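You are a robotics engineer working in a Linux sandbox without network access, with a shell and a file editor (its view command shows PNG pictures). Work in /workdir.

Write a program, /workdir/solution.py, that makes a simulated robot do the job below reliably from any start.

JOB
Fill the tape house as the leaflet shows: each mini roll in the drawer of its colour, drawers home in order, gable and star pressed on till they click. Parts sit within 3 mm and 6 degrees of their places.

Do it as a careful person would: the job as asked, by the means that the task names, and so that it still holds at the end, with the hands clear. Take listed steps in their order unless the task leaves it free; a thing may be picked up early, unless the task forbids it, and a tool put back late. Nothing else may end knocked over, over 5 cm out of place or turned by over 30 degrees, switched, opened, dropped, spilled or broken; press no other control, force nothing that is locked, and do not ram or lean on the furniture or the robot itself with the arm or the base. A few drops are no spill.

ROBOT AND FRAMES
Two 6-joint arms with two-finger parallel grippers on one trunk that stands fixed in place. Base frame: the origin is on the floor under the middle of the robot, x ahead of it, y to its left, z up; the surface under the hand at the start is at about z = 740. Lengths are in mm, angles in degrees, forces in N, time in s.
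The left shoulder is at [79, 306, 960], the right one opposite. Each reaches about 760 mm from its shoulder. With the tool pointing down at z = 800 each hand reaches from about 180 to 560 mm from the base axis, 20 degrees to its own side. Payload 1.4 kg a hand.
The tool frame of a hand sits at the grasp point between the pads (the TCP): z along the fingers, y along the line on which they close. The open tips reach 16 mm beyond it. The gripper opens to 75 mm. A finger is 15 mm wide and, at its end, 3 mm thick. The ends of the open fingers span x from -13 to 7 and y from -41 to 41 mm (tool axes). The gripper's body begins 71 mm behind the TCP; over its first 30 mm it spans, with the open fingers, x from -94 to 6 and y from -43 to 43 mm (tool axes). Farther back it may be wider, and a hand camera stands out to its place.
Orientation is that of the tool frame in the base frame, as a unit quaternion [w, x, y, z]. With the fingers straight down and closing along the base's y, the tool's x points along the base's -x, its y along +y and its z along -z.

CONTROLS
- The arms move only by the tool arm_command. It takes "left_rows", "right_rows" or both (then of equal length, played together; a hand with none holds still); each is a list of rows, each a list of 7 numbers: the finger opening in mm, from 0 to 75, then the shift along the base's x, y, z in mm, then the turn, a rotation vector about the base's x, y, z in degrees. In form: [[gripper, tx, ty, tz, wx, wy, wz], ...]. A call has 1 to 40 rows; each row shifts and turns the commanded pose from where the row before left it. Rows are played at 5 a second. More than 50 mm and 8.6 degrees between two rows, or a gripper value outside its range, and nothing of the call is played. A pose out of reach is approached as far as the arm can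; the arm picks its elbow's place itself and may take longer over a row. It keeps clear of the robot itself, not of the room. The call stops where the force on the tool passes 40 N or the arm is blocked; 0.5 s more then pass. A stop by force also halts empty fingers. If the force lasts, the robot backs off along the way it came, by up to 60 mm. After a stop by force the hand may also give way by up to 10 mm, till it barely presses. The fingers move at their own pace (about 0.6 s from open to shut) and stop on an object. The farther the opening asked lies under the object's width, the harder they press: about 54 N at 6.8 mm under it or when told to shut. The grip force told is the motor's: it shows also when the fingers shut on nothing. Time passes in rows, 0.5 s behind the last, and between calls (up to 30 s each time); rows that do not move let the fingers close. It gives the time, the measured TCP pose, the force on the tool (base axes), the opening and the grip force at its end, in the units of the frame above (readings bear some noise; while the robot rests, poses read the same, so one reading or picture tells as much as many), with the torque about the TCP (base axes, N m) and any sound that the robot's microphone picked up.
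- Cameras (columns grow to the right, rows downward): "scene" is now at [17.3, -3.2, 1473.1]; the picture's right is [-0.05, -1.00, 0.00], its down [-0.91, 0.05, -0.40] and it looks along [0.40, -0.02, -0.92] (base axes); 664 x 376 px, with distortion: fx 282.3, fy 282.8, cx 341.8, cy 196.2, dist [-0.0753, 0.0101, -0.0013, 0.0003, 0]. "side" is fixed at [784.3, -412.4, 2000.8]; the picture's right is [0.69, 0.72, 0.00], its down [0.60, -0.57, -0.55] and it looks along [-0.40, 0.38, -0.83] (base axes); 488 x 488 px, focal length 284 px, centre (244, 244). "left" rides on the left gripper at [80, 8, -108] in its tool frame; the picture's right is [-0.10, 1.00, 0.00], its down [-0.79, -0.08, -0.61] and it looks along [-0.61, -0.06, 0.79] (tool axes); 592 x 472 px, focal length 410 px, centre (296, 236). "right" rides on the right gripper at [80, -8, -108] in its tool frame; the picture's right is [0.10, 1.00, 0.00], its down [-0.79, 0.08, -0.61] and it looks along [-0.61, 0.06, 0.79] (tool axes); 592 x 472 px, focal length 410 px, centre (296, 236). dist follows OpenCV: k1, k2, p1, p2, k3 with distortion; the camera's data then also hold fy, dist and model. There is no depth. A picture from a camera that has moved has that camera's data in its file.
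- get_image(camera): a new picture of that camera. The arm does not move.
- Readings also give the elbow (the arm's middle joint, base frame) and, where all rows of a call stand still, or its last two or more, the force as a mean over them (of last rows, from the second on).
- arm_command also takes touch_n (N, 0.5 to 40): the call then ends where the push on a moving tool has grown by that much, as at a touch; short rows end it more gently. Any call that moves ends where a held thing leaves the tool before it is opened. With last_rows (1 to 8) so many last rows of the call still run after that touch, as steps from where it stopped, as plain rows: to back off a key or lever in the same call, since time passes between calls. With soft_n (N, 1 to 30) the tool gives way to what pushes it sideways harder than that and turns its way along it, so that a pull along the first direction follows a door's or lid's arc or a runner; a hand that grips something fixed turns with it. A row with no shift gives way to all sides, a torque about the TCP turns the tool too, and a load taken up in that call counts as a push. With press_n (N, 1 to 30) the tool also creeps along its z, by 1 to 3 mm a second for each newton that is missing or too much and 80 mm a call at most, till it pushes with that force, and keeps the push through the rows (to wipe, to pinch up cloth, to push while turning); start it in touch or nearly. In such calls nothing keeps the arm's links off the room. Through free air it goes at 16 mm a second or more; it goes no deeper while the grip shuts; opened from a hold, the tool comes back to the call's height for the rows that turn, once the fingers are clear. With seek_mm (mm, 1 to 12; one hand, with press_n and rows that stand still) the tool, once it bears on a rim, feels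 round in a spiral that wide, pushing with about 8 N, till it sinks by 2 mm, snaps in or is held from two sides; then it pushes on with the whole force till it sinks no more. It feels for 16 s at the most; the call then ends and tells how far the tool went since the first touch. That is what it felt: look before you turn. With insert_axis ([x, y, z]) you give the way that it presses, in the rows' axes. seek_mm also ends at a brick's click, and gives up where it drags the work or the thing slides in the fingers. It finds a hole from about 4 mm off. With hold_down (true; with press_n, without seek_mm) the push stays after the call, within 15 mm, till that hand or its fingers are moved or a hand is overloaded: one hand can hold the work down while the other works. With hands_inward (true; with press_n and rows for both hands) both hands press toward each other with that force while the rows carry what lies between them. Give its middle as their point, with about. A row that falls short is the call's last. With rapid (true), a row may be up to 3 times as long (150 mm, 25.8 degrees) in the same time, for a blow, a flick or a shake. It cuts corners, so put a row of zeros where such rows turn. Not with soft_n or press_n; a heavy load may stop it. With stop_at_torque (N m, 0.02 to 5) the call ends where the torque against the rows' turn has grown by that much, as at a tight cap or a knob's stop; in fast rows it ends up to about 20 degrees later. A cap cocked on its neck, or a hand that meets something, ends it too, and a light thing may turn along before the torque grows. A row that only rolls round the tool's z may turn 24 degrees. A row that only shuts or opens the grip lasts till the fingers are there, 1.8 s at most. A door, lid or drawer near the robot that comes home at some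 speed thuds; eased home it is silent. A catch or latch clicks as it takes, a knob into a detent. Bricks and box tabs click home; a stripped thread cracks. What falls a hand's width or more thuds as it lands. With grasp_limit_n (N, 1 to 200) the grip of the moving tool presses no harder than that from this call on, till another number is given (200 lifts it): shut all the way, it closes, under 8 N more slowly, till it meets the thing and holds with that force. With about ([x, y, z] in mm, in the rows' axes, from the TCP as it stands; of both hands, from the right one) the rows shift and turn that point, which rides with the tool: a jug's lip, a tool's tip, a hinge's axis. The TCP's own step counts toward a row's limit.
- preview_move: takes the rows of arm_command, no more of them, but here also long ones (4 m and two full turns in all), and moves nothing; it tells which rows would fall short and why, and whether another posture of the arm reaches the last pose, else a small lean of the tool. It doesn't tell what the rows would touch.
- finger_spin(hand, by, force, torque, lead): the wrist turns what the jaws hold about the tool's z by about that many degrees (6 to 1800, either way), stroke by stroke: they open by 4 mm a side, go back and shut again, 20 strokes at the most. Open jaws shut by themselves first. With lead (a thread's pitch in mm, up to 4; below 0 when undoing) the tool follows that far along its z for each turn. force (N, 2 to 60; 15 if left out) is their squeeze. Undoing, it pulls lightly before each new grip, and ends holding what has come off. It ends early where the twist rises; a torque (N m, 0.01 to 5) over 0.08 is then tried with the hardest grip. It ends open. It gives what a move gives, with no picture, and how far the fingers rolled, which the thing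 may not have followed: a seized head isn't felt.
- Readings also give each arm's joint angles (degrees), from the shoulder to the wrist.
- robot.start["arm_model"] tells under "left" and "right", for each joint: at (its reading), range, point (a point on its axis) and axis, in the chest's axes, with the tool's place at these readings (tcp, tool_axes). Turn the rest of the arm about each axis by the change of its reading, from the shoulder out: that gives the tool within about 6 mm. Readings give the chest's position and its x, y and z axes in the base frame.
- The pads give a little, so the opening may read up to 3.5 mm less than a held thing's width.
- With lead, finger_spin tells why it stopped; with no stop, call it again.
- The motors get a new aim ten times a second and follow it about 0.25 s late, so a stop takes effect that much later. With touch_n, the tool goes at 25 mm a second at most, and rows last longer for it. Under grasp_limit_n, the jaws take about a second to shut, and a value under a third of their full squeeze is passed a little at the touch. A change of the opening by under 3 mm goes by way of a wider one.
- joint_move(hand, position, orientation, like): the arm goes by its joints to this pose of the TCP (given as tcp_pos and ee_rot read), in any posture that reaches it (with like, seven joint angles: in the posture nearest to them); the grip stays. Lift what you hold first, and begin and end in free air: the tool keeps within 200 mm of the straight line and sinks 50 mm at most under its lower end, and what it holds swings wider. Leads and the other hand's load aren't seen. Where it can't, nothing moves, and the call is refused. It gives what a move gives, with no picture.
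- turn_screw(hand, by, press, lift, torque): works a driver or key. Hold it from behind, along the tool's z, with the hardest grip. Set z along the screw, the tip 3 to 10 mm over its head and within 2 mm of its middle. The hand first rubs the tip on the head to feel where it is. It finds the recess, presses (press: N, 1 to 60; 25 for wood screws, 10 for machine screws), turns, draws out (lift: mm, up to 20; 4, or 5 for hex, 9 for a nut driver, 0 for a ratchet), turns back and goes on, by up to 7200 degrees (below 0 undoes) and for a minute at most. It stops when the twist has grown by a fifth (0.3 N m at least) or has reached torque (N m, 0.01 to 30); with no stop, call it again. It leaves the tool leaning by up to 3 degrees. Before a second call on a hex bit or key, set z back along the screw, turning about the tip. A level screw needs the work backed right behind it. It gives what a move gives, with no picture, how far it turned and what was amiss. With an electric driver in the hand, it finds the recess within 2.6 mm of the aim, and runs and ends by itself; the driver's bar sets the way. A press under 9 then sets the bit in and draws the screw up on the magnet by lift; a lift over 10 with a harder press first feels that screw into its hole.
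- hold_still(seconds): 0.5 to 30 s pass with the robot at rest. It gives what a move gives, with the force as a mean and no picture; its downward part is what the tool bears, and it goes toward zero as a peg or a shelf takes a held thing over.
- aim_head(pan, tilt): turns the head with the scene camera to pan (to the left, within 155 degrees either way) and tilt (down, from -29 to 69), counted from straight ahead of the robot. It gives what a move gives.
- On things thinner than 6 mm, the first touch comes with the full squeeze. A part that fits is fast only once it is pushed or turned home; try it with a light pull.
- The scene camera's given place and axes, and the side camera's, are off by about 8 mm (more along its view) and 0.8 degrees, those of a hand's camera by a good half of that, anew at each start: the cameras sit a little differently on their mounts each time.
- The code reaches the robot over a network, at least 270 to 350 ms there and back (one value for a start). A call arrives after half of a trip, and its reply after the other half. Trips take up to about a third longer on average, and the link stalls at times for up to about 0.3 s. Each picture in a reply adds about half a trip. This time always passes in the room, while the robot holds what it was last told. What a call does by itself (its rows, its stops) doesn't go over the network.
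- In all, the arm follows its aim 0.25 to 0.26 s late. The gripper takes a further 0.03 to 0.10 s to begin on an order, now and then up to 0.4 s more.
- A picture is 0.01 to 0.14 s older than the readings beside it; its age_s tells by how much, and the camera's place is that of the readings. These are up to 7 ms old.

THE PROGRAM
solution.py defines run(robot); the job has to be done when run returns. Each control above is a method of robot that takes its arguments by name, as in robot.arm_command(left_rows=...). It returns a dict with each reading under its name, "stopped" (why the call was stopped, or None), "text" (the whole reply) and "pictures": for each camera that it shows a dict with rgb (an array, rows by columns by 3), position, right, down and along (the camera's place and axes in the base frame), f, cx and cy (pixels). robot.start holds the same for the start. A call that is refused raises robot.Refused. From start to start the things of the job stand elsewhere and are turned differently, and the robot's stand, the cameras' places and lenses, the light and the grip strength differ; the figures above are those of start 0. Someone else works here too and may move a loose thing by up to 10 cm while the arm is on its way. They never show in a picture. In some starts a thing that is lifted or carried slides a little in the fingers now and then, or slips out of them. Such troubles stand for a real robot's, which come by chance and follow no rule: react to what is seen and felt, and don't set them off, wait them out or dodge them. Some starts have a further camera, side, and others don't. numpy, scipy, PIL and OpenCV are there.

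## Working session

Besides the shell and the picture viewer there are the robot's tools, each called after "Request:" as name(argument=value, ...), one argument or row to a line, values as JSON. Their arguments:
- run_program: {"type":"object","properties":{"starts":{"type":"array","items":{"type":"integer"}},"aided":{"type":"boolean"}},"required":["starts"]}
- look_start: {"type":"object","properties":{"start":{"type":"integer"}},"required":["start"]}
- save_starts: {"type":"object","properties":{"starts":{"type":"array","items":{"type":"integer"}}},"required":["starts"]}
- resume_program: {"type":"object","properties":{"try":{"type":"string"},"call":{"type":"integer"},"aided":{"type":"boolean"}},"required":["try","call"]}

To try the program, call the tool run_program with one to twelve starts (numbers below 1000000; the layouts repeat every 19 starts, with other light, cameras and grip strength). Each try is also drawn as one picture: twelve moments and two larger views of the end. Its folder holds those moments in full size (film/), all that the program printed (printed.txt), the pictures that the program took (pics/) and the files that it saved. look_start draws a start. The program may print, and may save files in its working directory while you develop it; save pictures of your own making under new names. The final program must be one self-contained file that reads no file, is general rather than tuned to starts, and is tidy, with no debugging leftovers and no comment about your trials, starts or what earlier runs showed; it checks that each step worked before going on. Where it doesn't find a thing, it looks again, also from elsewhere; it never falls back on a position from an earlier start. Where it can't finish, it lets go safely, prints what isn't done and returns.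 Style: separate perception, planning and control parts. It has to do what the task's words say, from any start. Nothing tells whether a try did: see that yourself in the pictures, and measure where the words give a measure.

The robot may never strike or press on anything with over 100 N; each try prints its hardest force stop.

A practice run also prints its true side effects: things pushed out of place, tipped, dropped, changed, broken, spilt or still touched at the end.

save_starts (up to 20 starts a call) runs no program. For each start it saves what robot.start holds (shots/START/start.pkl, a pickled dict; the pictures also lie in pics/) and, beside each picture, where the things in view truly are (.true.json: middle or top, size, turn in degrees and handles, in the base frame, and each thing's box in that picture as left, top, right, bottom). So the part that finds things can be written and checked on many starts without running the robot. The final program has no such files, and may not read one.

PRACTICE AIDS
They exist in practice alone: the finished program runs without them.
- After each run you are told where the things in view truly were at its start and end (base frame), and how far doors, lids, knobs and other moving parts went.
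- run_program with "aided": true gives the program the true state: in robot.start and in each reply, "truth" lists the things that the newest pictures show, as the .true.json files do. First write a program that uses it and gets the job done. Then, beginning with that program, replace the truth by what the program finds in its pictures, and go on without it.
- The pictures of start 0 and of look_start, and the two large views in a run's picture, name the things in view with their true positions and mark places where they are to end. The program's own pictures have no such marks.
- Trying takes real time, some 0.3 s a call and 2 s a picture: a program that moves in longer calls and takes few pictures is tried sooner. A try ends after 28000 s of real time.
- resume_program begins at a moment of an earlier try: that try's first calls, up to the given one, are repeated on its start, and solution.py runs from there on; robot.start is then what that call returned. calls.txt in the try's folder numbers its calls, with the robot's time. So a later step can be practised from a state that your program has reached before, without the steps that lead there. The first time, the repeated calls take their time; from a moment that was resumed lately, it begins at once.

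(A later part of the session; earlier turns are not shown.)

```bash
cd /workdir/dev; cat r2.py; python3 r2.py ../runs/023_start62 536 630 | awk 'NR%2==1' | cut -c1-170 | head -50; SC=0.85 COLS=3 python3 sh1.py ../runs/023_start62 545 549 569 581 594 596 >/dev/null
```

```text
# r2.py run a b: per call, house and drawers truth, rows
from m2 import *
import sys
run=sys.argv[1];a,b=map(int,sys.argv[2:4]);L=logs(run)
for k in range(a,b+1):
    n,kw,d=L[k];T=d.get('truth') or []
    T=T if isinstance(T,list) else sum(T.values(),[])
    s=''
    if n=='arm_command':
        side='left' if 'left_rows' in kw else 'right';R=np.array(kw[side+'_rows'])
        s=f"{side[0]} n={len(R)} g={R[0,0]:.0f}-{R[-1,0]:.0f} d={R[:,1:4].sum(0).round(1)} tcp={d[side+'_tcp_pos']} F={d[side+'_ft_force']} {d.get('heard','')} {d['stopped']}"
    H=[t for t in T if t['name']=='plywood house'];o=''
    if H:
        P=lambda t:upright(*t['centre'][:2],t['centre'][2],t['yaw']+90.)
        h=P(H[0])@shift(-41.7,0,-47);o=f"H{H[0]['centre']} {H[0]['yaw']} "
        for t in T:
            if t['name'] in('little drawer','mini roll'):
                p=(inverse(h)@P(t))[:3,3]
                for i,c in enumerate(COLOURS):
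                    q=p-CUBBIES[c][:3,3]-((-6,0,13.5) if t['name'][0]=='l' else (0,0,12))
                    if abs(q[1])<8 and abs(q[2])<5 and abs(q[0])<28: o+=f"{t['name'][0]}{i}({q[0]:.0f},{q[1]:.0f},{q[2]:.0f}) "
    print(k,n[:3],s,'\n     ',o)
536 arm r n=24 g=0-0 d=[-28.5 625.1  -8.8] tcp=[384.2, 104.6, 770.9] F=[-1.9, -2.5, 0.9]  None 
537 get  
538 arm r n=4 g=0-0 d=[12.9 -4.3  2.1] tcp=[398.7, 102.5, 772.6] F=[-3.0, -6.5, 1.2]  None 
539 get  
540 arm r n=3 g=0-0 d=[-3.9  5.6  3.1] tcp=[398.2, 108.5, 775.2] F=[-0.8, -4.5, 1.1]  None 
541 get  
542 arm r n=3 g=0-0 d=[-2.2 -6.1 -0.9] tcp=[396.3, 105.0, 773.7] F=[-0.7, -2.3, 1.0]  None 
543 get  
544 arm r n=4 g=0-0 d=[18.9  5.1 19.3] tcp=[407.6, 101.2, 775.0] F=[-0.5, -1.4, -1.3]  None 
545 get  
546 arm r n=6 g=0-0 d=[ -8.4   5.8 -23.2] tcp=[407.4, 108.2, 775.2] F=[-2.3, -2.4, 2.3]  None 
547 get  
548 arm r n=18 g=0-0 d=[21.9 -9.  26.3] tcp=[420.0, 100.6, 782.7] F=[0.4, 1.4, -0.6]  None 
549 get  
550 arm r n=7 g=0-0 d=[-28.9   1.5  -2. ] tcp=[397.6, 103.9, 781.5] F=[2.7, 4.5, -1.4]  None 
551 get  
552 arm r n=14 g=0-0 d=[  2.1   3.  -20.7] tcp=[400.3, 108.5, 774.2] F=[-0.4, -3.2, 1.0]  None 
553 get  
554 arm r n=3 g=0-0 d=[ 1.  -2.5  0.9] tcp=[402.0, 107.7, 775.7] F=[-0.4, -2.4, -0.9]  None 
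555 get  
556 arm r n=4 g=0-0 d=[11.7 -6.3  0.5] tcp=[408.9, 102.5, 773.9] F=[-4.3, -6.8, 2.7]  None 
557 get  
558 arm r n=4 g=0-0 d=[-18.2   3.5  12. ] tcp=[394.6, 105.5, 775.1] F=[2.2, 4.0, -0.8]  None 
559 get  
560 arm r n=3 g=0-0 d=[ 10.   -2.9 -13.7] tcp=[403.6, 103.6, 775.2] F=[-2.5, -4.8, 0.1]  None 
561 get  
562 arm r n=3 g=0-0 d=[0.5 2.4 0. ] tcp=[404.5, 105.3, 775.1] F=[-1.9, -4.8, 0.4]  None 
563 get  
564 arm r n=7 g=0-0 d=[10.5 -0.6  3.1] tcp=[414.7, 104.6, 776.1] F=[-2.7, -5.4, -0.6]  None 
565 get  
566 arm r n=6 g=0-0 d=[-7.1  6.  -7.8] tcp=[411.8, 110.0, 775.3] F=[-1.8, -3.8, 2.3]  None 
567 get  
568 arm r n=18 g=0-0 d=[18.7 -9.5 10.2] tcp=[421.4, 102.8, 782.7] F=[-4.2, -5.2, 1.8]  None 
569 get  
570 arm r n=6 g=0-0 d=[-25.5   7.5  17.9] tcp=[401.1, 105.8, 784.0] F=[3.3, 4.2, -1.4]  None 
571 get  
572 arm r n=15 g=0-0 d=[  1.7   2.6 -21. ] tcp=[403.5, 109.4, 774.9] F=[-2.0, -4.8, 1.3]  None 
573 get  
574 arm r n=3 g=0-0 d=[ 0.4 -1.7  0.5] tcp=[404.3, 110.0, 775.9] F=[-0.9, -2.4, 0.9]  None 
575 get  
576 arm r n=4 g=0-0 d=[11.5 -7.2  0.4] tcp=[415.1, 103.3, 777.7] F=[-0.6, -1.3, -1.0]  None 
577 get  
578 arm r n=7 g=0-0 d=[-6.2 10.9 -8.5] tcp=[411.9, 111.7, 775.1] F=[-0.2, 0.0, 1.3]  None 
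579 get  
580 arm r n=18 g=0-0 d=[ 20.5 -11.1  11.3] tcp=[423.7, 103.9, 782.3] F=[-3.1, 0.5, 2.3]  None 
581 get  
582 arm r n=7 g=0-0 d=[-25.8   7.8  17.4] tcp=[402.8, 106.0, 782.9] F=[3.9, 4.4, -0.8]  None 
583 get  
584 arm r n=2 g=0-0 d=[0. 0. 0.] tcp=[402.7, 106.0, 782.9] F=[3.7, 5.0, -1.5]  None 
585 arm r n=1 g=0-0 d=[0. 0. 0.] tcp=[402.6, 106.0, 782.9] F=[2.7, 4.9, -1.7]  None 
```

View /workdir/v/a.png

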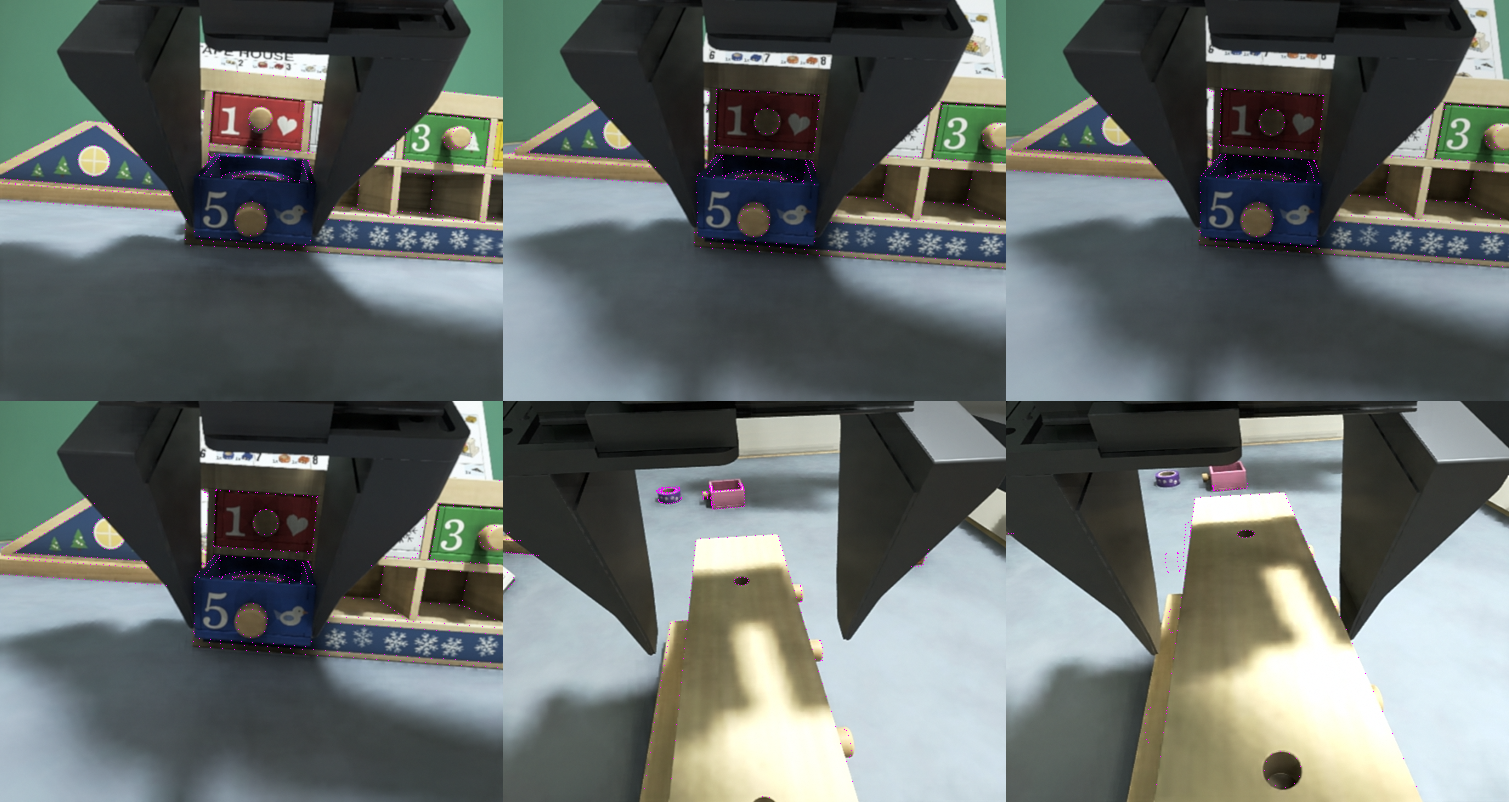

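```bash
cd /workdir/dev; python3 r2.py ../runs/023_start62 543 583 | awk 'NR%2==0' | grep H | cut -c1-170 | head -22; python3 s6.py ../runs/023_start62 house 594 596 616
```

```text
      H[496.0, 17.0, 787.0] -90.0 l0(-2,-0,1) m0(-1,-2,1) l1(-1,0,1) l2(-2,1,1) m2(-1,-0,1) l3(-2,1,1) m3(-4,0,1) 
      H[496.0, 17.0, 787.0] -90.0 l0(-2,-0,1) m0(-1,-2,1) l1(-1,0,1) l2(-1,1,1) m2(-1,-0,1) l3(-2,1,1) m3(-4,0,1) 
      H[496.0, 17.0, 787.0] -90.0 l0(-2,-0,1) m0(-1,-2,1) l1(-1,0,1) l2(-1,1,1) m2(-1,-0,1) l3(-2,1,1) m3(-4,0,1) 
      H[496.0, 18.0, 787.0] -91.0 l0(-2,-2,1) m0(-2,-4,1) l1(-1,-1,1) l2(-0,-1,1) m2(-0,-1,1) l3(-0,0,1) m3(-2,0,1) 
      H[496.0, 18.0, 787.0] -91.0 l0(-2,-2,1) m0(-2,-4,1) l1(-1,-1,1) l2(-0,-1,1) m2(-0,-1,1) l3(-0,0,1) m3(-2,0,1) 
      H[498.0, 18.0, 787.0] -91.0 l0(-2,-1,1) m0(-1,-3,1) l1(-1,-0,1) l2(-1,0,1) m2(-1,-1,1) l3(-1,1,1) m3(-3,1,1) 
      H[498.0, 18.0, 787.0] -91.0 l0(-2,-1,1) m0(-1,-3,1) l1(-1,-0,1) l2(-1,0,1) m2(-1,-1,1) l3(-1,1,1) m3(-3,1,1) 
      H[498.0, 18.0, 787.0] -91.0 l0(-2,-1,1) m0(-1,-3,1) l1(-1,-0,1) l2(-1,0,1) m2(-1,-1,1) l3(-1,1,1) m3(-3,1,1) 
      H[498.0, 18.0, 787.0] -91.0 l0(-2,-1,1) m0(-1,-3,1) l1(-1,-0,1) l2(-1,0,1) m2(-1,-1,1) l3(-1,1,1) m3(-3,1,1) 
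      H[498.0, 18.0, 787.0] -91.0 l0(-2,-1,1) m0(-1,-3,1) l1(-1,-0,1) l2(-1,0,1) m2(-1,-1,1) l3(-1,1,1) m3(-3,1,1) 
      H[498.0, 18.0, 787.0] -91.0 l0(-2,-1,1) m0(-1,-3,1) l1(-1,-0,1) l2(-1,0,1) m2(-1,-1,1) l3(-1,1,1) m3(-3,1,1) 
      H[498.0, 18.0, 787.0] -91.0 l0(-2,-1,1) m0(-1,-3,1) l1(-1,-0,1) l2(-1,0,1) m2(-1,-1,1) l3(-1,1,1) m3(-3,1,1) 
      H[498.0, 18.0, 787.0] -91.0 l0(-2,-1,1) m0(-1,-3,1) l1(-1,-0,1) l2(-1,0,1) m2(-1,-1,1) l3(-1,1,1) m3(-3,1,1) 
      H[498.0, 18.0, 787.0] -91.0 l0(-1,-1,1) m0(-1,-3,1) l1(-1,-0,1) l2(-1,0,1) m2(-1,-1,1) l3(-1,1,1) m3(-3,1,1) 
      H[498.0, 18.0, 787.0] -91.0 l0(-1,-1,1) m0(-1,-3,1) l1(-1,-0,1) l2(-1,0,1) m2(-1,-1,1) l3(-1,1,1) m3(-3,1,1) 
      H[498.0, 18.0, 787.0] -91.0 l0(-1,-1,1) m0(-1,-3,1) l1(-1,-0,1) l2(-1,0,1) m2(-1,-1,1) l3(-1,1,1) m3(-3,1,1) 
      H[498.0, 18.0, 787.0] -91.0 l0(-1,-1,1) m0(-1,-3,1) l1(-1,-0,1) l2(-1,0,1) m2(-1,-1,1) l3(-1,1,1) m3(-3,1,1) 
      H[498.0, 18.0, 787.0] -91.0 l0(-1,-1,1) m0(-1,-3,1) l1(-1,-0,1) l2(-1,0,1) m2(-1,-1,1) l3(-1,1,1) m3(-3,1,1) 
      H[498.0, 18.0, 787.0] -91.0 l0(-1,-1,1) m0(-1,-3,1) l1(-1,-0,1) l2(-1,0,1) m2(-1,-1,1) l3(-1,1,1) m3(-3,1,1) 
      H[498.0, 18.0, 787.0] -91.0 l0(-1,-1,1) m0(-1,-3,1) l1(-1,-0,1) l2(-1,0,1) m2(-1,-1,1) l3(-1,1,1) m3(-3,1,1) 
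      H[498.0, 18.0, 787.0] -91.0 l0(-1,-1,1) m0(-1,-3,1) l1(-1,-0,1) l2(-1,0,1) m2(-1,-1,1) l3(-1,1,1) m3(-3,1,1) 
      H[498.0, 18.0, 787.0] -91.0 l0(-1,-1,1) m0(-1,-3,1) l1(-1,-0,1) l2(-1,0,1) m2(-1,-1,1) l3(-1,1,1) m3(-3,1,1) 
594 ['0.56/0.64 n99 b0.58 d188 [-0.9  0.   0.1 -0.1 -0.  -0.1]', '0.56/0.64 n99 b0.58 d188 [-0.9  0.1  0.2 -0.1 -0.  -0.1]'] True 
596 ['0.50/0.75 n115 b0.19 d160 [ 0.3  1.  -0.2 -0.1  0.   0.1]', '0.51/0.75 n115 b0.50 d160 [ 0.3  1.7 -0.  -0.  -0.   0.2]'] False 
616 ['0.64/0.79 n90 b0.47 d161 [-0.3 -0.2 -0.2  0.1  0.  -0. ]'] True 
```

View /workdir/v/a.png

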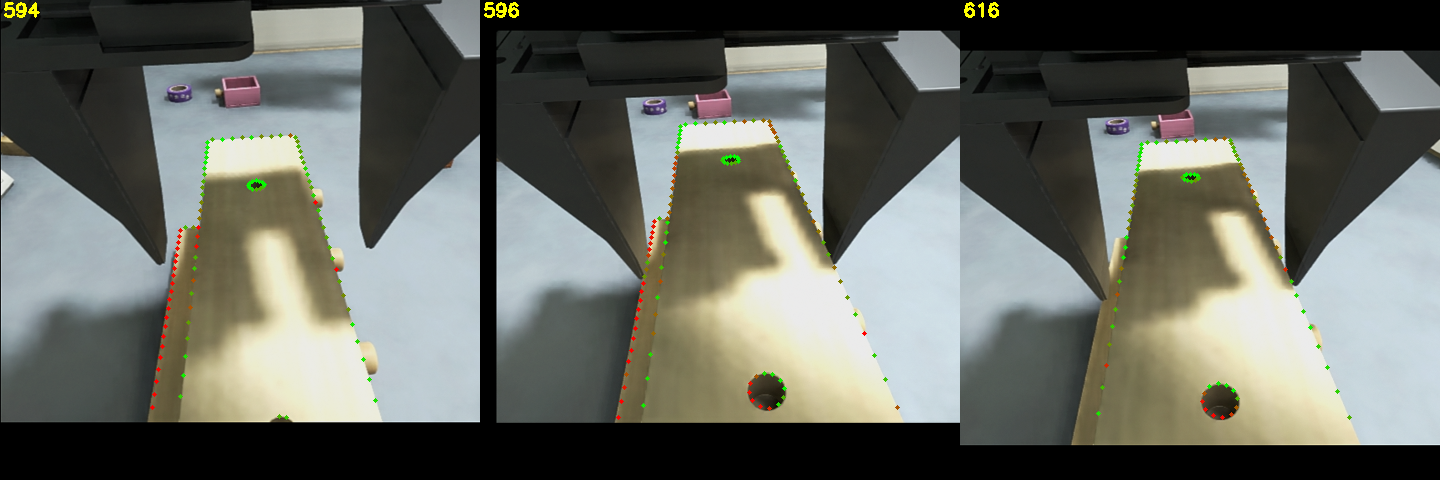

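```bash
cd /workdir/dev; f(){ echo "== $1"; awk -F'[][ ]' -v a=$2 -v b=$3 '$2>=a && $2<=b' ../runs/023_start$1/notes.txt | grep -B2 -e feel | grep -v -e '^--' | cut -c1-130 | paste - - - | sed -e 's/\[[0-9]* [0-9]*\]//2g' -e 's/  */ /g' -e 's/see house//' -e 's/[a-z]* drawer//' -e 's/m0//g' -e 's/\t//g' | cut -c1-190; }; f 62 540 583; f 62 280 323; f 59 540 582; f 66 590 635
```

```text
== 62
[544 947] str err [-1.2 -0.9 -3.1 -0.6 0. 0. ] w47.3   0.53/0.45   0.43/0.84  [-0.7 -0. 1.3 -0.1 1.5 0. ] feel (5.0, 1.0, 4.5, 4.0) -> 3.4 [4.7 0.5]
[546 950] str err [ 0. -1.4 1.9 -0.6 0.3 -0.3] w47.3   0.49/0.43   0.47/0.84  [-0.8 -0. 1.4 -0.1 1.5 0. ] feel (5.0, 1.0, -2.0, -1.0) -> 5.3 [0.3 0.4]
[548 955] str err [-3.8 -1.4 1. -0.4 0.7 -0. ] w47.3   0.57/0.31   0.51/0.76  [-1.3 -0.1 1.7 0. 0.4 0.3] feel (16.0, 0.35, -1.0, -0.5) -> 8.4 [0.9 0.6]
[556 968] str err [-3.6 -1.5 -4.2 -0.6 0.3 0.1] w47.3   0.52/0.43   0.46/0.91  [-1.2 -0.1 1.6 0.1 0.8 0.3] feel (5.0, 1.0, 4.5, 4.0) -> 0.7 [6.1 0.3]
[564 978] str err [ 1.8 0.5 -1.8 0.3 -0.1 -0.3] w47.3   0.54/0.43   0.54/0.91  [-1.2 -0.1 1.6 0.1 0.8 0.4] feel (5.0, 1.0, 4.5, 4.0) -> 6.3 [3.4 1.4]
[566 981] str err [ 0.2 -1.9 2. -0.3 -0.2 -0.3] w47.3   0.53/0.41   0.47/0.91  [-1.2 -0.1 1.6 0.1 0.8 0.4] feel (5.0, 1.0, -2.0, -1.0) -> 5.8 [0.2 0.8]
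[568 987] str err [-6. -0.8 1.1 -0.5 1.1 0.1] w47.3   0.58/0.33   0.44/0.81  [-1.2 -0.1 1.6 0.1 0.8 0.4] feel (16.0, 0.35, -1.0, -0.5) -> 6.6 [0.4 0.3]
[576 1000] str err [ 0. -2.1 -0.4 -0.4 -0.2 -0.2] w47.3   0.54/0.44   0.47/0.91  [-1.3 -0.1 1.6 0.1 0.9 0.4] feel (5.0, 1.0, 4.5, 4.0) -> 5.0 [6.4 3.2]
[578 1003] str err [-1.6 -1.6 1.7 -0.3 -0. -0.1] w47.3   0.51/0.42   0.45/0.91  [-1.3 -0.1 1.6 0.1 0.9 0.4] feel (5.0, 1.0, -2.0, -1.0) -> 3.6 [0.1 0.7]
[580 1008] str err [-6. -0.9 0.5 -0.6 0.3 0.1] w47.2   0.60/0.34   0.43/0.80  [-1.3 -0.1 1.6 0.1 0.8 0.4] feel (16.0, 0.35, -1.0, -0.5) -> 7.0 [0.2 0.3]
== 62
[280 475] str err [-1.6 -2.2 1.2 -0.5 0.1 -0.2] w47.5   0.50/0.75   0.53/0.87  [-0.2 0.1 2.4 0.1 1.4 0. ] feel (5.0, 1.0, -2.0, -1.0) -> 3.7 [1.1 0.4]
[282 480] str err [-3.5 -1.3 1.2 -0.1 0.7 -0.1] w47.5   0.52/0.66   0.49/0.76  [-0.2 0.1 2.4 0.1 1.4 0. ] feel (16.0, 0.35, -1.0, -0.5) -> 9.0 [0.9 0.2]
[290 492] str err [ 0.2 -2.1 -1.2 -0.5 -0.2 -0.2] w47.5   0.52/0.74   0.56/0.86  [-0.3 0.1 2.5 0.1 1.4 0.1] feel (5.0, 1.0, 4.5, 4.0) -> 4.6 [5.9 2.5]
[292 496] str err [-1.1 -2.6 1.4 -0.5 0. 0.1] w47.5   0.51/0.75   0.55/0.86  [-0.3 0.1 2.5 0.2 1.4 0.1] feel (5.0, 1.0, -2.0, -1.0) -> 4.9 [1. 0.4]
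[294 501] str err [-5.4 -1.4 1. -0.6 0.9 0.1] w47.5   0.51/0.67   0.62/0.78  [-0.2 -0. 3. 0.3 0.1 0.1] feel (16.0, 0.35, -1.0, -0.5) -> 6.9 [1.1 0.7]
[302 514] str err [-0.7 -1.1 -0.2 -0.6 0.5 -0.1] w47.5   0.53/0.72   0.57/0.92  [-0.4 -0. 3.1 0.2 0.2 0.1] feel (5.0, 1.0, 4.5, 4.0) -> 3.7 [5. 2.9]
[304 516] str err [-0.1 -2.7 1.9 -0.6 -0.4 -0.5] w47.5   0.52/0.74   0.56/0.92  [-0.5 -0.1 3.1 0.2 0.2 0.1] feel (5.0, 1.0, -2.0, -1.0) -> 5.6 [1.1 1.2]
[306 522] str err [-4.9 -1.3 0.8 -0.6 0.3 -0.2] w47.5   0.54/0.67   0.67/0.78  [-0.4 -0. 3.1 0.2 0.2 0.1] feel (16.0, 0.35, -1.0, -0.5) -> 9.1 [1. 0.6]
[312 532] str err [-0.6 -3.6 -1.1 -0.4 -0. -0.1] w47.5   0.53/0.73   0.55/0.92  [-0.5 -0.1 3.1 0.2 0.2 0.1] feel (5.0, 1.0, 4.5, 4.0) -> 4.0 [7.9 2.8]
[314 535] str err [-0.9 -2.5 2.7 -0.7 -0.1 -0.2] w47.5   0.52/0.75   0.58/0.92  [-0.5 -0.1 3.1 0.2 0.2 0.1] feel (5.0, 1.0, -2.0, -1.0) -> 4.5 [1.3 1.2]
[316 538] str err [-0.9 -4.3 3.4 -1.3 -0.4 -0.6] w47.5   0.53/0.74   0.58/0.92  [-0.5 -0.1 3.1 0.2 0.2 0.1] feel (5.0, 1.0, -3.5, -1.75) -> 4.5 [1.5 1.2]
[318 540] str err [-0.6 -4.9 4.5 -1.6 -0.1 -0.4] w47.5   0.53/0.74   0.56/0.92  [-0.6 -0.1 3.1 0.2 0.2 0.1] feel (5.0, 1.0, -5.0, -2.5) -> 4.6 [1.5 1.1]
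[320 546] str err [-6. -0.6 1. -0.8 0.8 -0.1] w47.5   0.52/0.67   0.64/0.88  [-0.5 -0.1 3.1 0.2 0.2 0.1] feel (16.0, 0.35, -1.0, -0.5) -> 5.7 [1. 0.6]
== 59
[540 985]  0.51/0.47   0.57/1.00  [-0.1 -0. 1.6 -0. 0.7 -0. ] feel (5.0, 1.0, -2.0, -1.0) -> 4.9 [0.1 0.2] str err [-6.3 -1.3 0.8 -0.6 0.6 0. ] w47.8 
[542 990]  0.57/0.36   0.58/0.82  [-1.2 -0.3 2.3 -0. -0.3 -0.1] feel (16.0, 0.35, -1.0, -0.5) -> 6.3 [0.6 1. ] str err [ 0.6 -1. 0.2 -0.1 -0.3 -0.5] w47.8 
[552 1005]  0.49/0.49   0.52/0.94  [-0.8 -0.3 2.2 -0.1 -0.3 -0.1] feel (5.0, 1.0, 4.5, 4.0) -> 4.5 [5. 4.3] str err [-0.6 -1.8 1.5 -0.4 -0. 0. ] w47.8 
[554 1008]  0.54/0.44   0.54/0.94  [-0.8 -0.3 2.2 -0.1 -0.3 -0.1] feel (5.0, 1.0, -2.0, -1.0) -> 5.2 [0.5 0.8] str err [-6.8 -2.3 1.8 -0.9 0.9 0.2] w47.8 
[556 1013]  0.56/0.34   0.56/0.79  [-0.9 -0.3 2.3 -0.1 -0.3 -0.1] feel (16.0, 0.35, -1.0, -0.5) -> 6.5 [0.7 0.9] str err [ 0.5 -1.1 -0.1 0.1 -0.2 -0.5] w47.8 
[564 1025]  0.52/0.50   0.55/0.94  [-0.8 -0.3 2.3 -0.1 -0.3 -0.1] feel (5.0, 1.0, 4.5, 4.0) -> 4.7 [5. 3.8] str err [-0.3 -2.1 1.5 -0.3 0. 0.1] w47.8 
[566 1028]  0.55/0.44   0.52/0.94  [-0.9 -0.3 2.3 -0.1 -0.3 -0.1] feel (5.0, 1.0, -2.0, -1.0) -> 4.6 [0.5 1.1] str err [-4.7 -2. 1.9 -0.5 0.6 0.2] w47.8 
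[568 1033]  0.61/0.36   0.50/0.77  [-0.9 -0.3 2.3 -0.1 -0.3 -0.1] feel (16.0, 0.35, -1.0, -0.5) -> 9.0 [0.8 0.7] str err [ 0.7 -2.4 -1.3 -0.7 -0.3 -0. ] w47.8 
[576 1046]  0.51/0.49   0.54/0.94  [-0.9 -0.3 2.3 -0.1 -0.3 -0. ] feel (5.0, 1.0, 4.5, 4.0) -> 4.8 [6.9 2.2] str err [-1. -1.3 2.2 -0.5 -0. -0.2] w47.8 
[578 1049]  0.52/0.44   0.54/0.94  [-0.9 -0.3 2.3 -0.1 -0.3 -0. ] feel (5.0, 1.0, -2.0, -1.0) -> 4.5 [0.5 0.9] str err [-6. -1.2 2.4 -0.4 1.1 0. ] w47.8 
[580 1054]  0.56/0.33   0.51/0.77  [-0.9 -0.3 2.3 -0.1 -0.3 -0. ] feel (16.0, 0.35, -1.0, -0.5) -> 7.1 [0.5 0.8]
== 66
[592 1105] str err [ 1.1 2.5 0.1 0.1 -0.1 0.3] w47.8   0.64/0.42   0.59/0.97  [-0.6 -0. -3.3 0.4 0.1 -0.5] feel (5.0, 1.0, 4.5, 4.0) -> 5.3 [0.8 3.5]
[594 1108] str err [-0.1 -1.5 1.5 -0.4 -0.1 -0.2] w47.8   0.67/0.44   0.61/0.96  [-0.7 -0. -3.3 0.4 0.1 -0.5] feel (5.0, 1.0, -2.0, -1.0) -> 5.9 [0.1 0.5]
[596 1113] str err [-4.6 -1.4 1.6 -0.7 0.5 -0.2] w47.8   0.63/0.38   0.56/0.80  [-0.7 -0. -3.3 0.4 0.2 -0.5] feel (16.0, 0.35, -1.0, -0.5) -> 9.9 [0.6 0.5]
[604 1126] str err [ 0.4 -0. 0.7 -0.4 -0.3 -0. ] w47.8   0.65/0.47   0.60/0.97  [-0.7 -0. -3.3 0.4 0.2 -0.5] feel (5.0, 1.0, 4.5, 4.0) -> 4.6 [3.7 4.6]
[606 1128] str err [-2. -1.2 1.2 -0.3 -0.1 -0.1] w47.8   0.66/0.44   0.62/0.96  [-0.7 -0. -3.3 0.4 0.1 -0.5] feel (5.0, 1.0, -2.0, -1.0) -> 3.9 [0.1 0.5]
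[608 1134] str err [-6.1 -1.7 1.3 -0.8 0.5 -0.1] w47.8   0.65/0.39   0.56/0.80  [-0.8 -0. -3.3 0.5 0.1 -0.5] feel (16.0, 0.35, -1.0, -0.5) -> 9.0 [0.5 0.5]
[618 1148] str err [ 1.4 0.3 -0.1 0.2 -0.4 0.2] w47.8   0.65/0.43   0.61/0.96  [-0.8 -0. -3.3 0.5 0.1 -0.5] feel (5.0, 1.0, 4.5, 4.0) -> 5.3 [3.1 3.6]
[620 1151] str err [-0. -1.5 1.3 0.1 -0.2 -0.3] w47.8   0.65/0.44   0.63/0.96  [-0.8 -0. -3.3 0.5 0.1 -0.5] feel (5.0, 1.0, -2.0, -1.0) -> 5.6 [0.2 0.5]
[622 1156] str err [-5.4 -1.5 1.4 -0.6 0.8 -0.2] w47.8   0.63/0.38   0.58/0.80  [-0.8 -0. -3.3 0.5 0.1 -0.5] feel (16.0, 0.35, -1.0, -0.5) -> 9.7 [0.8 0.5]
[628 1167] str err [ 0.3 0. -0.6 0.2 -0.3 -0.3] w47.8   0.64/0.47   0.64/0.96  [-0.8 -0. -3.3 0.5 0.1 -0.5] feel (5.0, 1.0, 4.5, 4.0) -> 4.9 [3.6 3.3]
[630 1170] str err [-0.4 -1.4 1.8 -0.3 0.1 -0.2] w47.8   0.66/0.44   0.63/0.96  [-0.8 -0. -3.3 0.5 0.1 -0.5] feel (5.0, 1.0, -2.0, -1.0) -> 4.8 [0.3 0.5]
[632 1175] str err [-6.7 -1.7 1.3 -0.9 0.8 0.4] w47.8   0.62/0.37   0.56/0.87  [-0.8 -0. -3.3 0.5 0.1 -0.5] feel (16.0, 0.35, -1.0, -0.5) -> 7.6 [0.5 0.3]
```

```bash
cd /workdir/dev; cat > s7.py <<'E'
import glob,re,sys,numpy as np
R=[]
for f in sorted(glob.glob('../runs/%s_*/notes.txt'%sys.argv[1])):
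    L=open(f).read().split('\n');arm=None;last=None
    for i,l in enumerate(L):
        m=re.search(r'pick (\w+) (\w+) drawer Grasp\(w48 tilt33',l)
        if m: arm,col=m.groups();k=0
        if 'feel (5.0' in l: last=l
        if 'feel (16' in l:
            e=np.array(re.search(r'err \[(.*?)\]',L[i-2])[1].split(),float);d=float(re.search(r'-> (\S+)',l)[1]);k+=1
            R.append((f[-12:-10],arm,col,k,d,*e))
import collections
for key in (lambda r:r[1],lambda r:r[2],lambda r:(r[1],'y+' if r[6]>0 else 'y-')):
    D=collections.defaultdict(list)
    for r in R:
        if r[3]==1: D[key(r)].append(r)
    for k,v in D.items(): print(k,len(v),'fail %d'%sum(r[4]<10 for r in v),'depth %.1f'%np.mean([r[4] for r in v]),np.mean([r[5:] for r in v],axis=0).round(2))
A=np.array([r[4:] for r in R]);roll=A[:,4]*-np.sign(A[:,2])
for a,b in((-3,-.7),(-.7,-.5),(-.5,-.3),(-.3,-.1),(-.1,.1),(.1,3)):
    m=(roll>a)&(roll<=b);print(a,b,m.sum(),(A[m,0]<10).sum(),A[m,0].mean().round(1))
print(np.histogram(A[:,0],np.arange(0,20,1))[0])
E
python3 s7.py '02[23]'
```

```text
left 124 fail 1 depth 13.5 [-1.95 -0.74  0.81  0.05  0.02 -0.34]
right 36 fail 11 depth 11.0 [-3.36 -1.33  0.9  -0.38  0.32  0.05]
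red 23 fail 3 depth 11.8 [-2.09 -0.88  1.01 -0.07  0.11 -0.29]
white 23 fail 2 depth 12.9 [-2.64 -0.91  0.92 -0.08  0.23 -0.25]
green 22 fail 0 depth 13.3 [-2.58 -0.83  0.64 -0.14  0.11 -0.18]
yellow 20 fail 1 depth 13.5 [-2.29 -0.82  0.44  0.03  0.03 -0.33]
blue 20 fail 3 depth 11.9 [-2.08 -0.75  0.8  -0.12  0.11 -0.3 ]
orange 22 fail 2 depth 13.1 [-2.33 -0.83  0.92 -0.    0.06 -0.3 ]
purple 16 fail 0 depth 14.0 [-1.91 -1.08  1.09  0.04  0.04 -0.16]
pink 14 fail 1 depth 13.6 [-2.   -0.94  0.86  0.   -0.06 -0.21]
('left', 'y-') 122 fail 1 depth 13.5 [-1.94 -0.75  0.81  0.05  0.02 -0.35]
('right', 'y-') 36 fail 11 depth 11.0 [-3.36 -1.33  0.9  -0.38  0.32  0.05]
('left', 'y+') 2 fail 0 depth 13.6 [-2.5   0.15  0.85 -0.05 -0.05 -0.25]
-3 -0.7 13 11 8.6
-0.7 -0.5 16 10 9.2
-0.5 -0.3 21 3 11.9
-0.3 -0.1 54 2 13.2
-0.1 0.1 52 0 13.7
0.1 3 39 1 13.1
[ 0  0  0  0  0  1  6  4  4 12 14 19 27 51 42 15  0  0  0]
```

```bash
cd /workdir/dev; ./e <<'E'
sub('66','''def insertion_cost(world, arm, house, drawer, side):
    cubby = CUBBIES[drawer.name]
''','''def insertion_cost(world, arm, house, drawer):
    cubby, side = CUBBIES[drawer.name], arm.chain.side
''')
sub('66','[cubby @ CHECKING_SEATS[arm.chain.side]]','[cubby @ CHECKING_SEATS[side]]')
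cut('66','def plan_stowing','def at_station','''def plan_stowing(world, house, drawer):
    """The cost and the arm for taking a drawer into its cubby."""
    options = [(cost + insertion_cost(world, arm, house, drawer), arm) for arm in world.arms
               for cost, _ in takeable(world, arm, drawer.pose, [STOWING_GRASP], world.family(drawer))]
    return min(options, key=lambda option: option[0], default=(np.inf, None))


''')
sub('75','''    The house slides at a light touch, so the drawer is not pushed on before it is seen to be in line.
    """

    def __init__(self, arm, house, side):
        self.arm, self.house, self.side = arm, house, side
''','''    The house slides at a light touch, so the drawer is not pushed on before it is seen to be in line. The wall is the
    one on the arm's own side; bearing on the other one would cant the soft wrist.
    """

    def __init__(self, arm, house):
        self.arm, self.house, self.side = arm, house, arm.chain.side
''')
sub('85','''            _, arm, side = plan_stowing(world, self.house, drawer)
''','''            _, arm = plan_stowing(world, self.house, drawer)
''')
sub('85','Entry(arm, self.house, side).run()','Entry(arm, self.house).run()')
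sub('50','''        known = [yaw_of(other.pose) for other in self.things if other.name and self.sought_as(other) is shape]
        twins = sorted(finder.twins(place), key=lambda twin: abs(wrap(yaw_of(twin) - (known or [0.0])[0])))
        for twin in twins[:1 + (shape is HOUSE)]:
''','''        known = next((other for other in self.things if other.name and self.sought_as(other) is shape), None)
        heading = yaw_of(known.pose) if known else 0.0
        twins = sorted(finder.twins(place), key=lambda twin: abs(wrap(yaw_of(twin) - heading)))
        either_way = shape is HOUSE and (not known or known.missed > LOST + 2 and not self.borne_by(known))
        for twin in twins[:1 + either_way]:
''')
sub('50','''            if second.support > max(least, sighting.support + 0.1):
''','''            if second.support > least and (second.support > sighting.support + 0.1
                                           or second.balance > sighting.balance + 0.25):
''')
E
awk -F'[][ ]' '$2<=64' ../runs/023_start65/notes.txt | cut -c1-150 | head -24;  python3 s6.py ../runs/023_start65 'white roll' 36 38 39 41 43 44 48 
```

```text
[35 64] gather
[35 64] bring_near yellow drawer
[35 64] bring_near pink drawer
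[35 64] bring_near pink roll
[35 64] bring_near purple drawer
[35 64] bring_near red roll
[35 64] bring_near orange roll
[35 64] bring_near red drawer
[35 64] bring_near white drawer
[35 64] bring_near green drawer
[35 64] bring_near orange drawer
[35 64] bring_near blue drawer
[35 64] bring_near green roll
[35 64] bring_near purple roll
[35 64] bring_near yellow roll
[35 64] bring_near white roll
[35 64] slide white roll Move(right c702 w0 tilt50 tw0@4 -> [ 725. -275.] yaw-0 [])
[39 76] !! the white roll does not show where it should
[39 76]    see white roll None m7
[39 76] find white roll
[41 81] bring_near white roll
[41 81] slide white roll Move(right c697 w0 tilt50 tw0@4 -> [ 724. -274.] yaw-0 [])
[44 86] !! the white roll does not show where it should
[44 86]    see white roll None m7
38 ['0.27/0.75 n66 b0.18 d155 [ 0.6 -0.1  0.7  0.  -0.  -0. ]', '0.28/0.75 n66 b0.19 d155 [ 1.3 -1.3  0.  -0.   0.  -0. ]'] False [0.1 0.1]
39 ['0.27/0.75 n66 b0.18 d155 [ 1.3 -1.3  0.1 -0.   0.  -0. ]', '0.27/0.75 n66 b0.18 d155 [ 1.3 -1.5 -0.  -0.   0.  -0. ]'] False [0.1 0.1]
41 ['0.72/1.00 n89 b0.68 d334 [ 1.3  2.9  0.1  0.  -0.  -0. ]'] True [0.1 0.1]
43 ['0.39/0.57 n50 b0.31 d156 [ 0.2  0.3 -0.5  0.   0.  -0. ]', '0.38/0.57 n50 b0.31 d156 [-0.   0.7 -0.2  0.   0.  -0. ]'] False [0.1 0.1]
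44 ['0.38/0.57 n50 b0.31 d156 [-0.2  0.8 -0.3  0.   0.  -0. ]', '0.38/0.57 n50 b0.31 d156 [-0.2  0.9 -0.3  0.   0.  -0. ]'] False [0.1 0.1]
48 ['0.36/0.56 n49 b0.27 d158 [ 0.1  0.4 -0.8  0.   0.1 -0. ]', '0.36/0.55 n48 b0.26 d158 [-0.4  1.5 -0.3 -0.   0.  -0. ]'] False [0.1 0.1]
```

View /workdir/v/a.png

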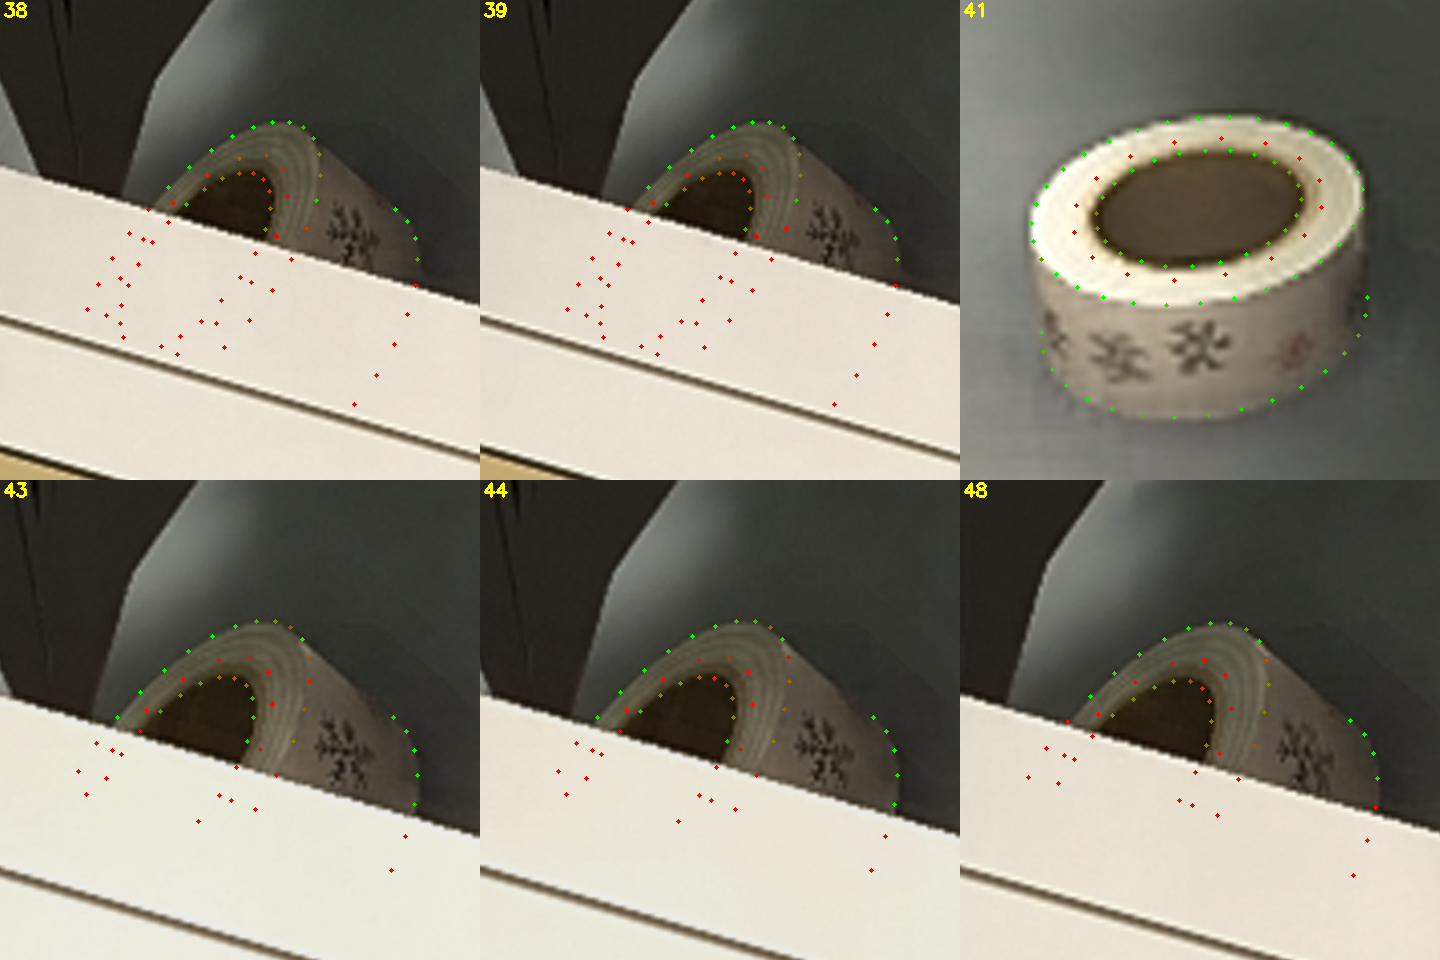

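```bash
cd /workdir/dev; awk -F'[][ ]' '$2>=57 && $2<=100 || $2>=195' ../runs/023_start65/notes.txt | grep -v -e 'str err' -e nudge | cut -c1-150 | head -70; python3 s1.py ../runs/023_start65 224 /tmp/s65.pkl | tail -1
```

```text
[57 109] !! the white roll does not show where it should
[57 109]    see white roll None m7
[57 109] find white roll
[59 114] bring_near white roll
[59 114] slide white roll Move(right c696 w0 tilt50 tw0@4 -> [ 723. -277.] yaw-0 [])
[61 119]    see white roll 0.41/0.57 m0
[64 121] !! the white roll does not show where it should
[64 121]    see white roll None m7
[64 121] find white roll
[66 126] bring_near blue roll
[66 126] slide blue roll Move(right c681 w0 tilt60 tw0@3 -> [ 685. -465.] yaw-0 [])
[68 131]    see blue roll 0.74/1.00 m0
[70 133]    see blue roll 0.72/1.00 m0
[72 135]    see blue roll 0.74/1.00 m0
[76 145] find blue roll
[76 145] slide blue roll Move(right c661 w0 tilt56 tw0@-0 -> [ 672. -462.] yaw-0 [])
[78 156]    see blue roll 0.68/1.00 m0
[80 158]    see blue roll 0.69/1.00 m0
[84 169] find blue roll
[84 169] carry_out blue roll Move(right c89 w35 tilt48 tw0@3 -> [ 525. -500.] yaw0 [])
[84 169] pick right blue roll Grasp(w35 tilt48)
[86 173]    see blue roll 0.72/1.00 m0
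[88 175]    see blue roll 0.66/1.00 m0
[90 177]    see blue roll 0.62/1.00 m0
[90 177] clasp right blue roll Grasp(w35 tilt48)
[93 182]    see blue roll 0.58/0.99 m0 [-0.3  0.   0.2  0.1  0.6  0. ]
[93 182] set_down right
[96 188] release right
[99 190]    see blue roll 0.76/1.00 m0
[99 190] stow red
[99 190] carry_out orange roll Move(left c17 w35 tilt0 tw0@0 -> [400. 225.] yaw0 [])
[99 190] pick left orange roll Grasp(w35 tilt0)
[195 372]    see house 0.61/0.65 m0
[199 380]    see house 0.76/0.66 m0 red drawer 0.58/0.35 m0 [-0.3 -0.1 -0.   0.   0.  -0.3]
[199 380] stow white
[199 380] slide white roll Move(right c690 w0 tilt50 tw0@4 -> [ 716. -277.] yaw-0 [])
[201 388]    see white roll 0.44/0.55 m0
[204 390] !! the white roll does not show where it should
[204 390]    see white roll None m7
[204 390] find white roll
[206 395] stow white
[206 395] slide white roll Move(right c690 w0 tilt50 tw0@4 -> [ 716. -279.] yaw-0 [])
[208 402]    see white roll 0.42/0.57 m0
[211 404] !! the white roll does not show where it should
[211 404]    see white roll None m7
[211 404] find white roll
[213 410] stow white
[213 410] slide white roll Move(right c689 w0 tilt50 tw0@4 -> [ 716. -277.] yaw-0 [])
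[215 416]    see white roll 0.44/0.53 m0
[217 418]    see white roll 0.43/0.60 m0
[221 426] find white roll
[223 431] !! there is no way to get at the white roll
[223 431] stow white
[223 431] !! there is no way to get at the white roll
[223 431] stow white
[223 431] !! there is no way to get at the white roll
[223 431] GIVE UP 
        -0. ,   0.1,   0. ])]
```

```bash
cd /workdir/dev; python3 - <<'E'
import pickle,numpy as np
T,F,rims,J=pickle.load(open('/tmp/s65.pkl','rb'))
for n,nm,P,b,h in T:
    if b is None and (P[0,3]>590): print(n,nm,P[:2,3].round(),round(np.degrees(np.arctan2(P[1,0],P[0,0]))),end='; ')
from m2 import logs
L=logs('../runs/023_start65');last=None
for n,(name,kw,d) in enumerate(L):
    for t in d.get('truth') or []:
        if t['name']=='mini roll' and -330<t['centre'][1]<-200 and t['centre'][0]>690 and t['centre']!=last: print(n,t['centre'],t.get('size'));last=t['centre']
E
SC=0.85 COLS=3 python3 sh1.py ../runs/023_start65 206 215 217 221 223 >/dev/null
```

```text
roll green [637.  79.] -1; gable's rest gable's rest [644. 253.] 0; leaflet leaflet [709. -34.] -5; roll white [ 731. -279.] 0; drawer orange [ 611. -203.] -33; roll purple [ 625. -579.] 0; drawer blue [ 636. -399.] 15; 0 [765.0, -299.0, 747.0] [35.0, 35.0, 15.0]
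218 [766.0, -299.0, 747.0] [35.0, 35.0, 15.0]
219 [741.0, -278.0, 748.0] [35.0, 35.0, 15.0]
220 [741.0, -278.0, 747.0] [35.0, 35.0, 15.0]
```

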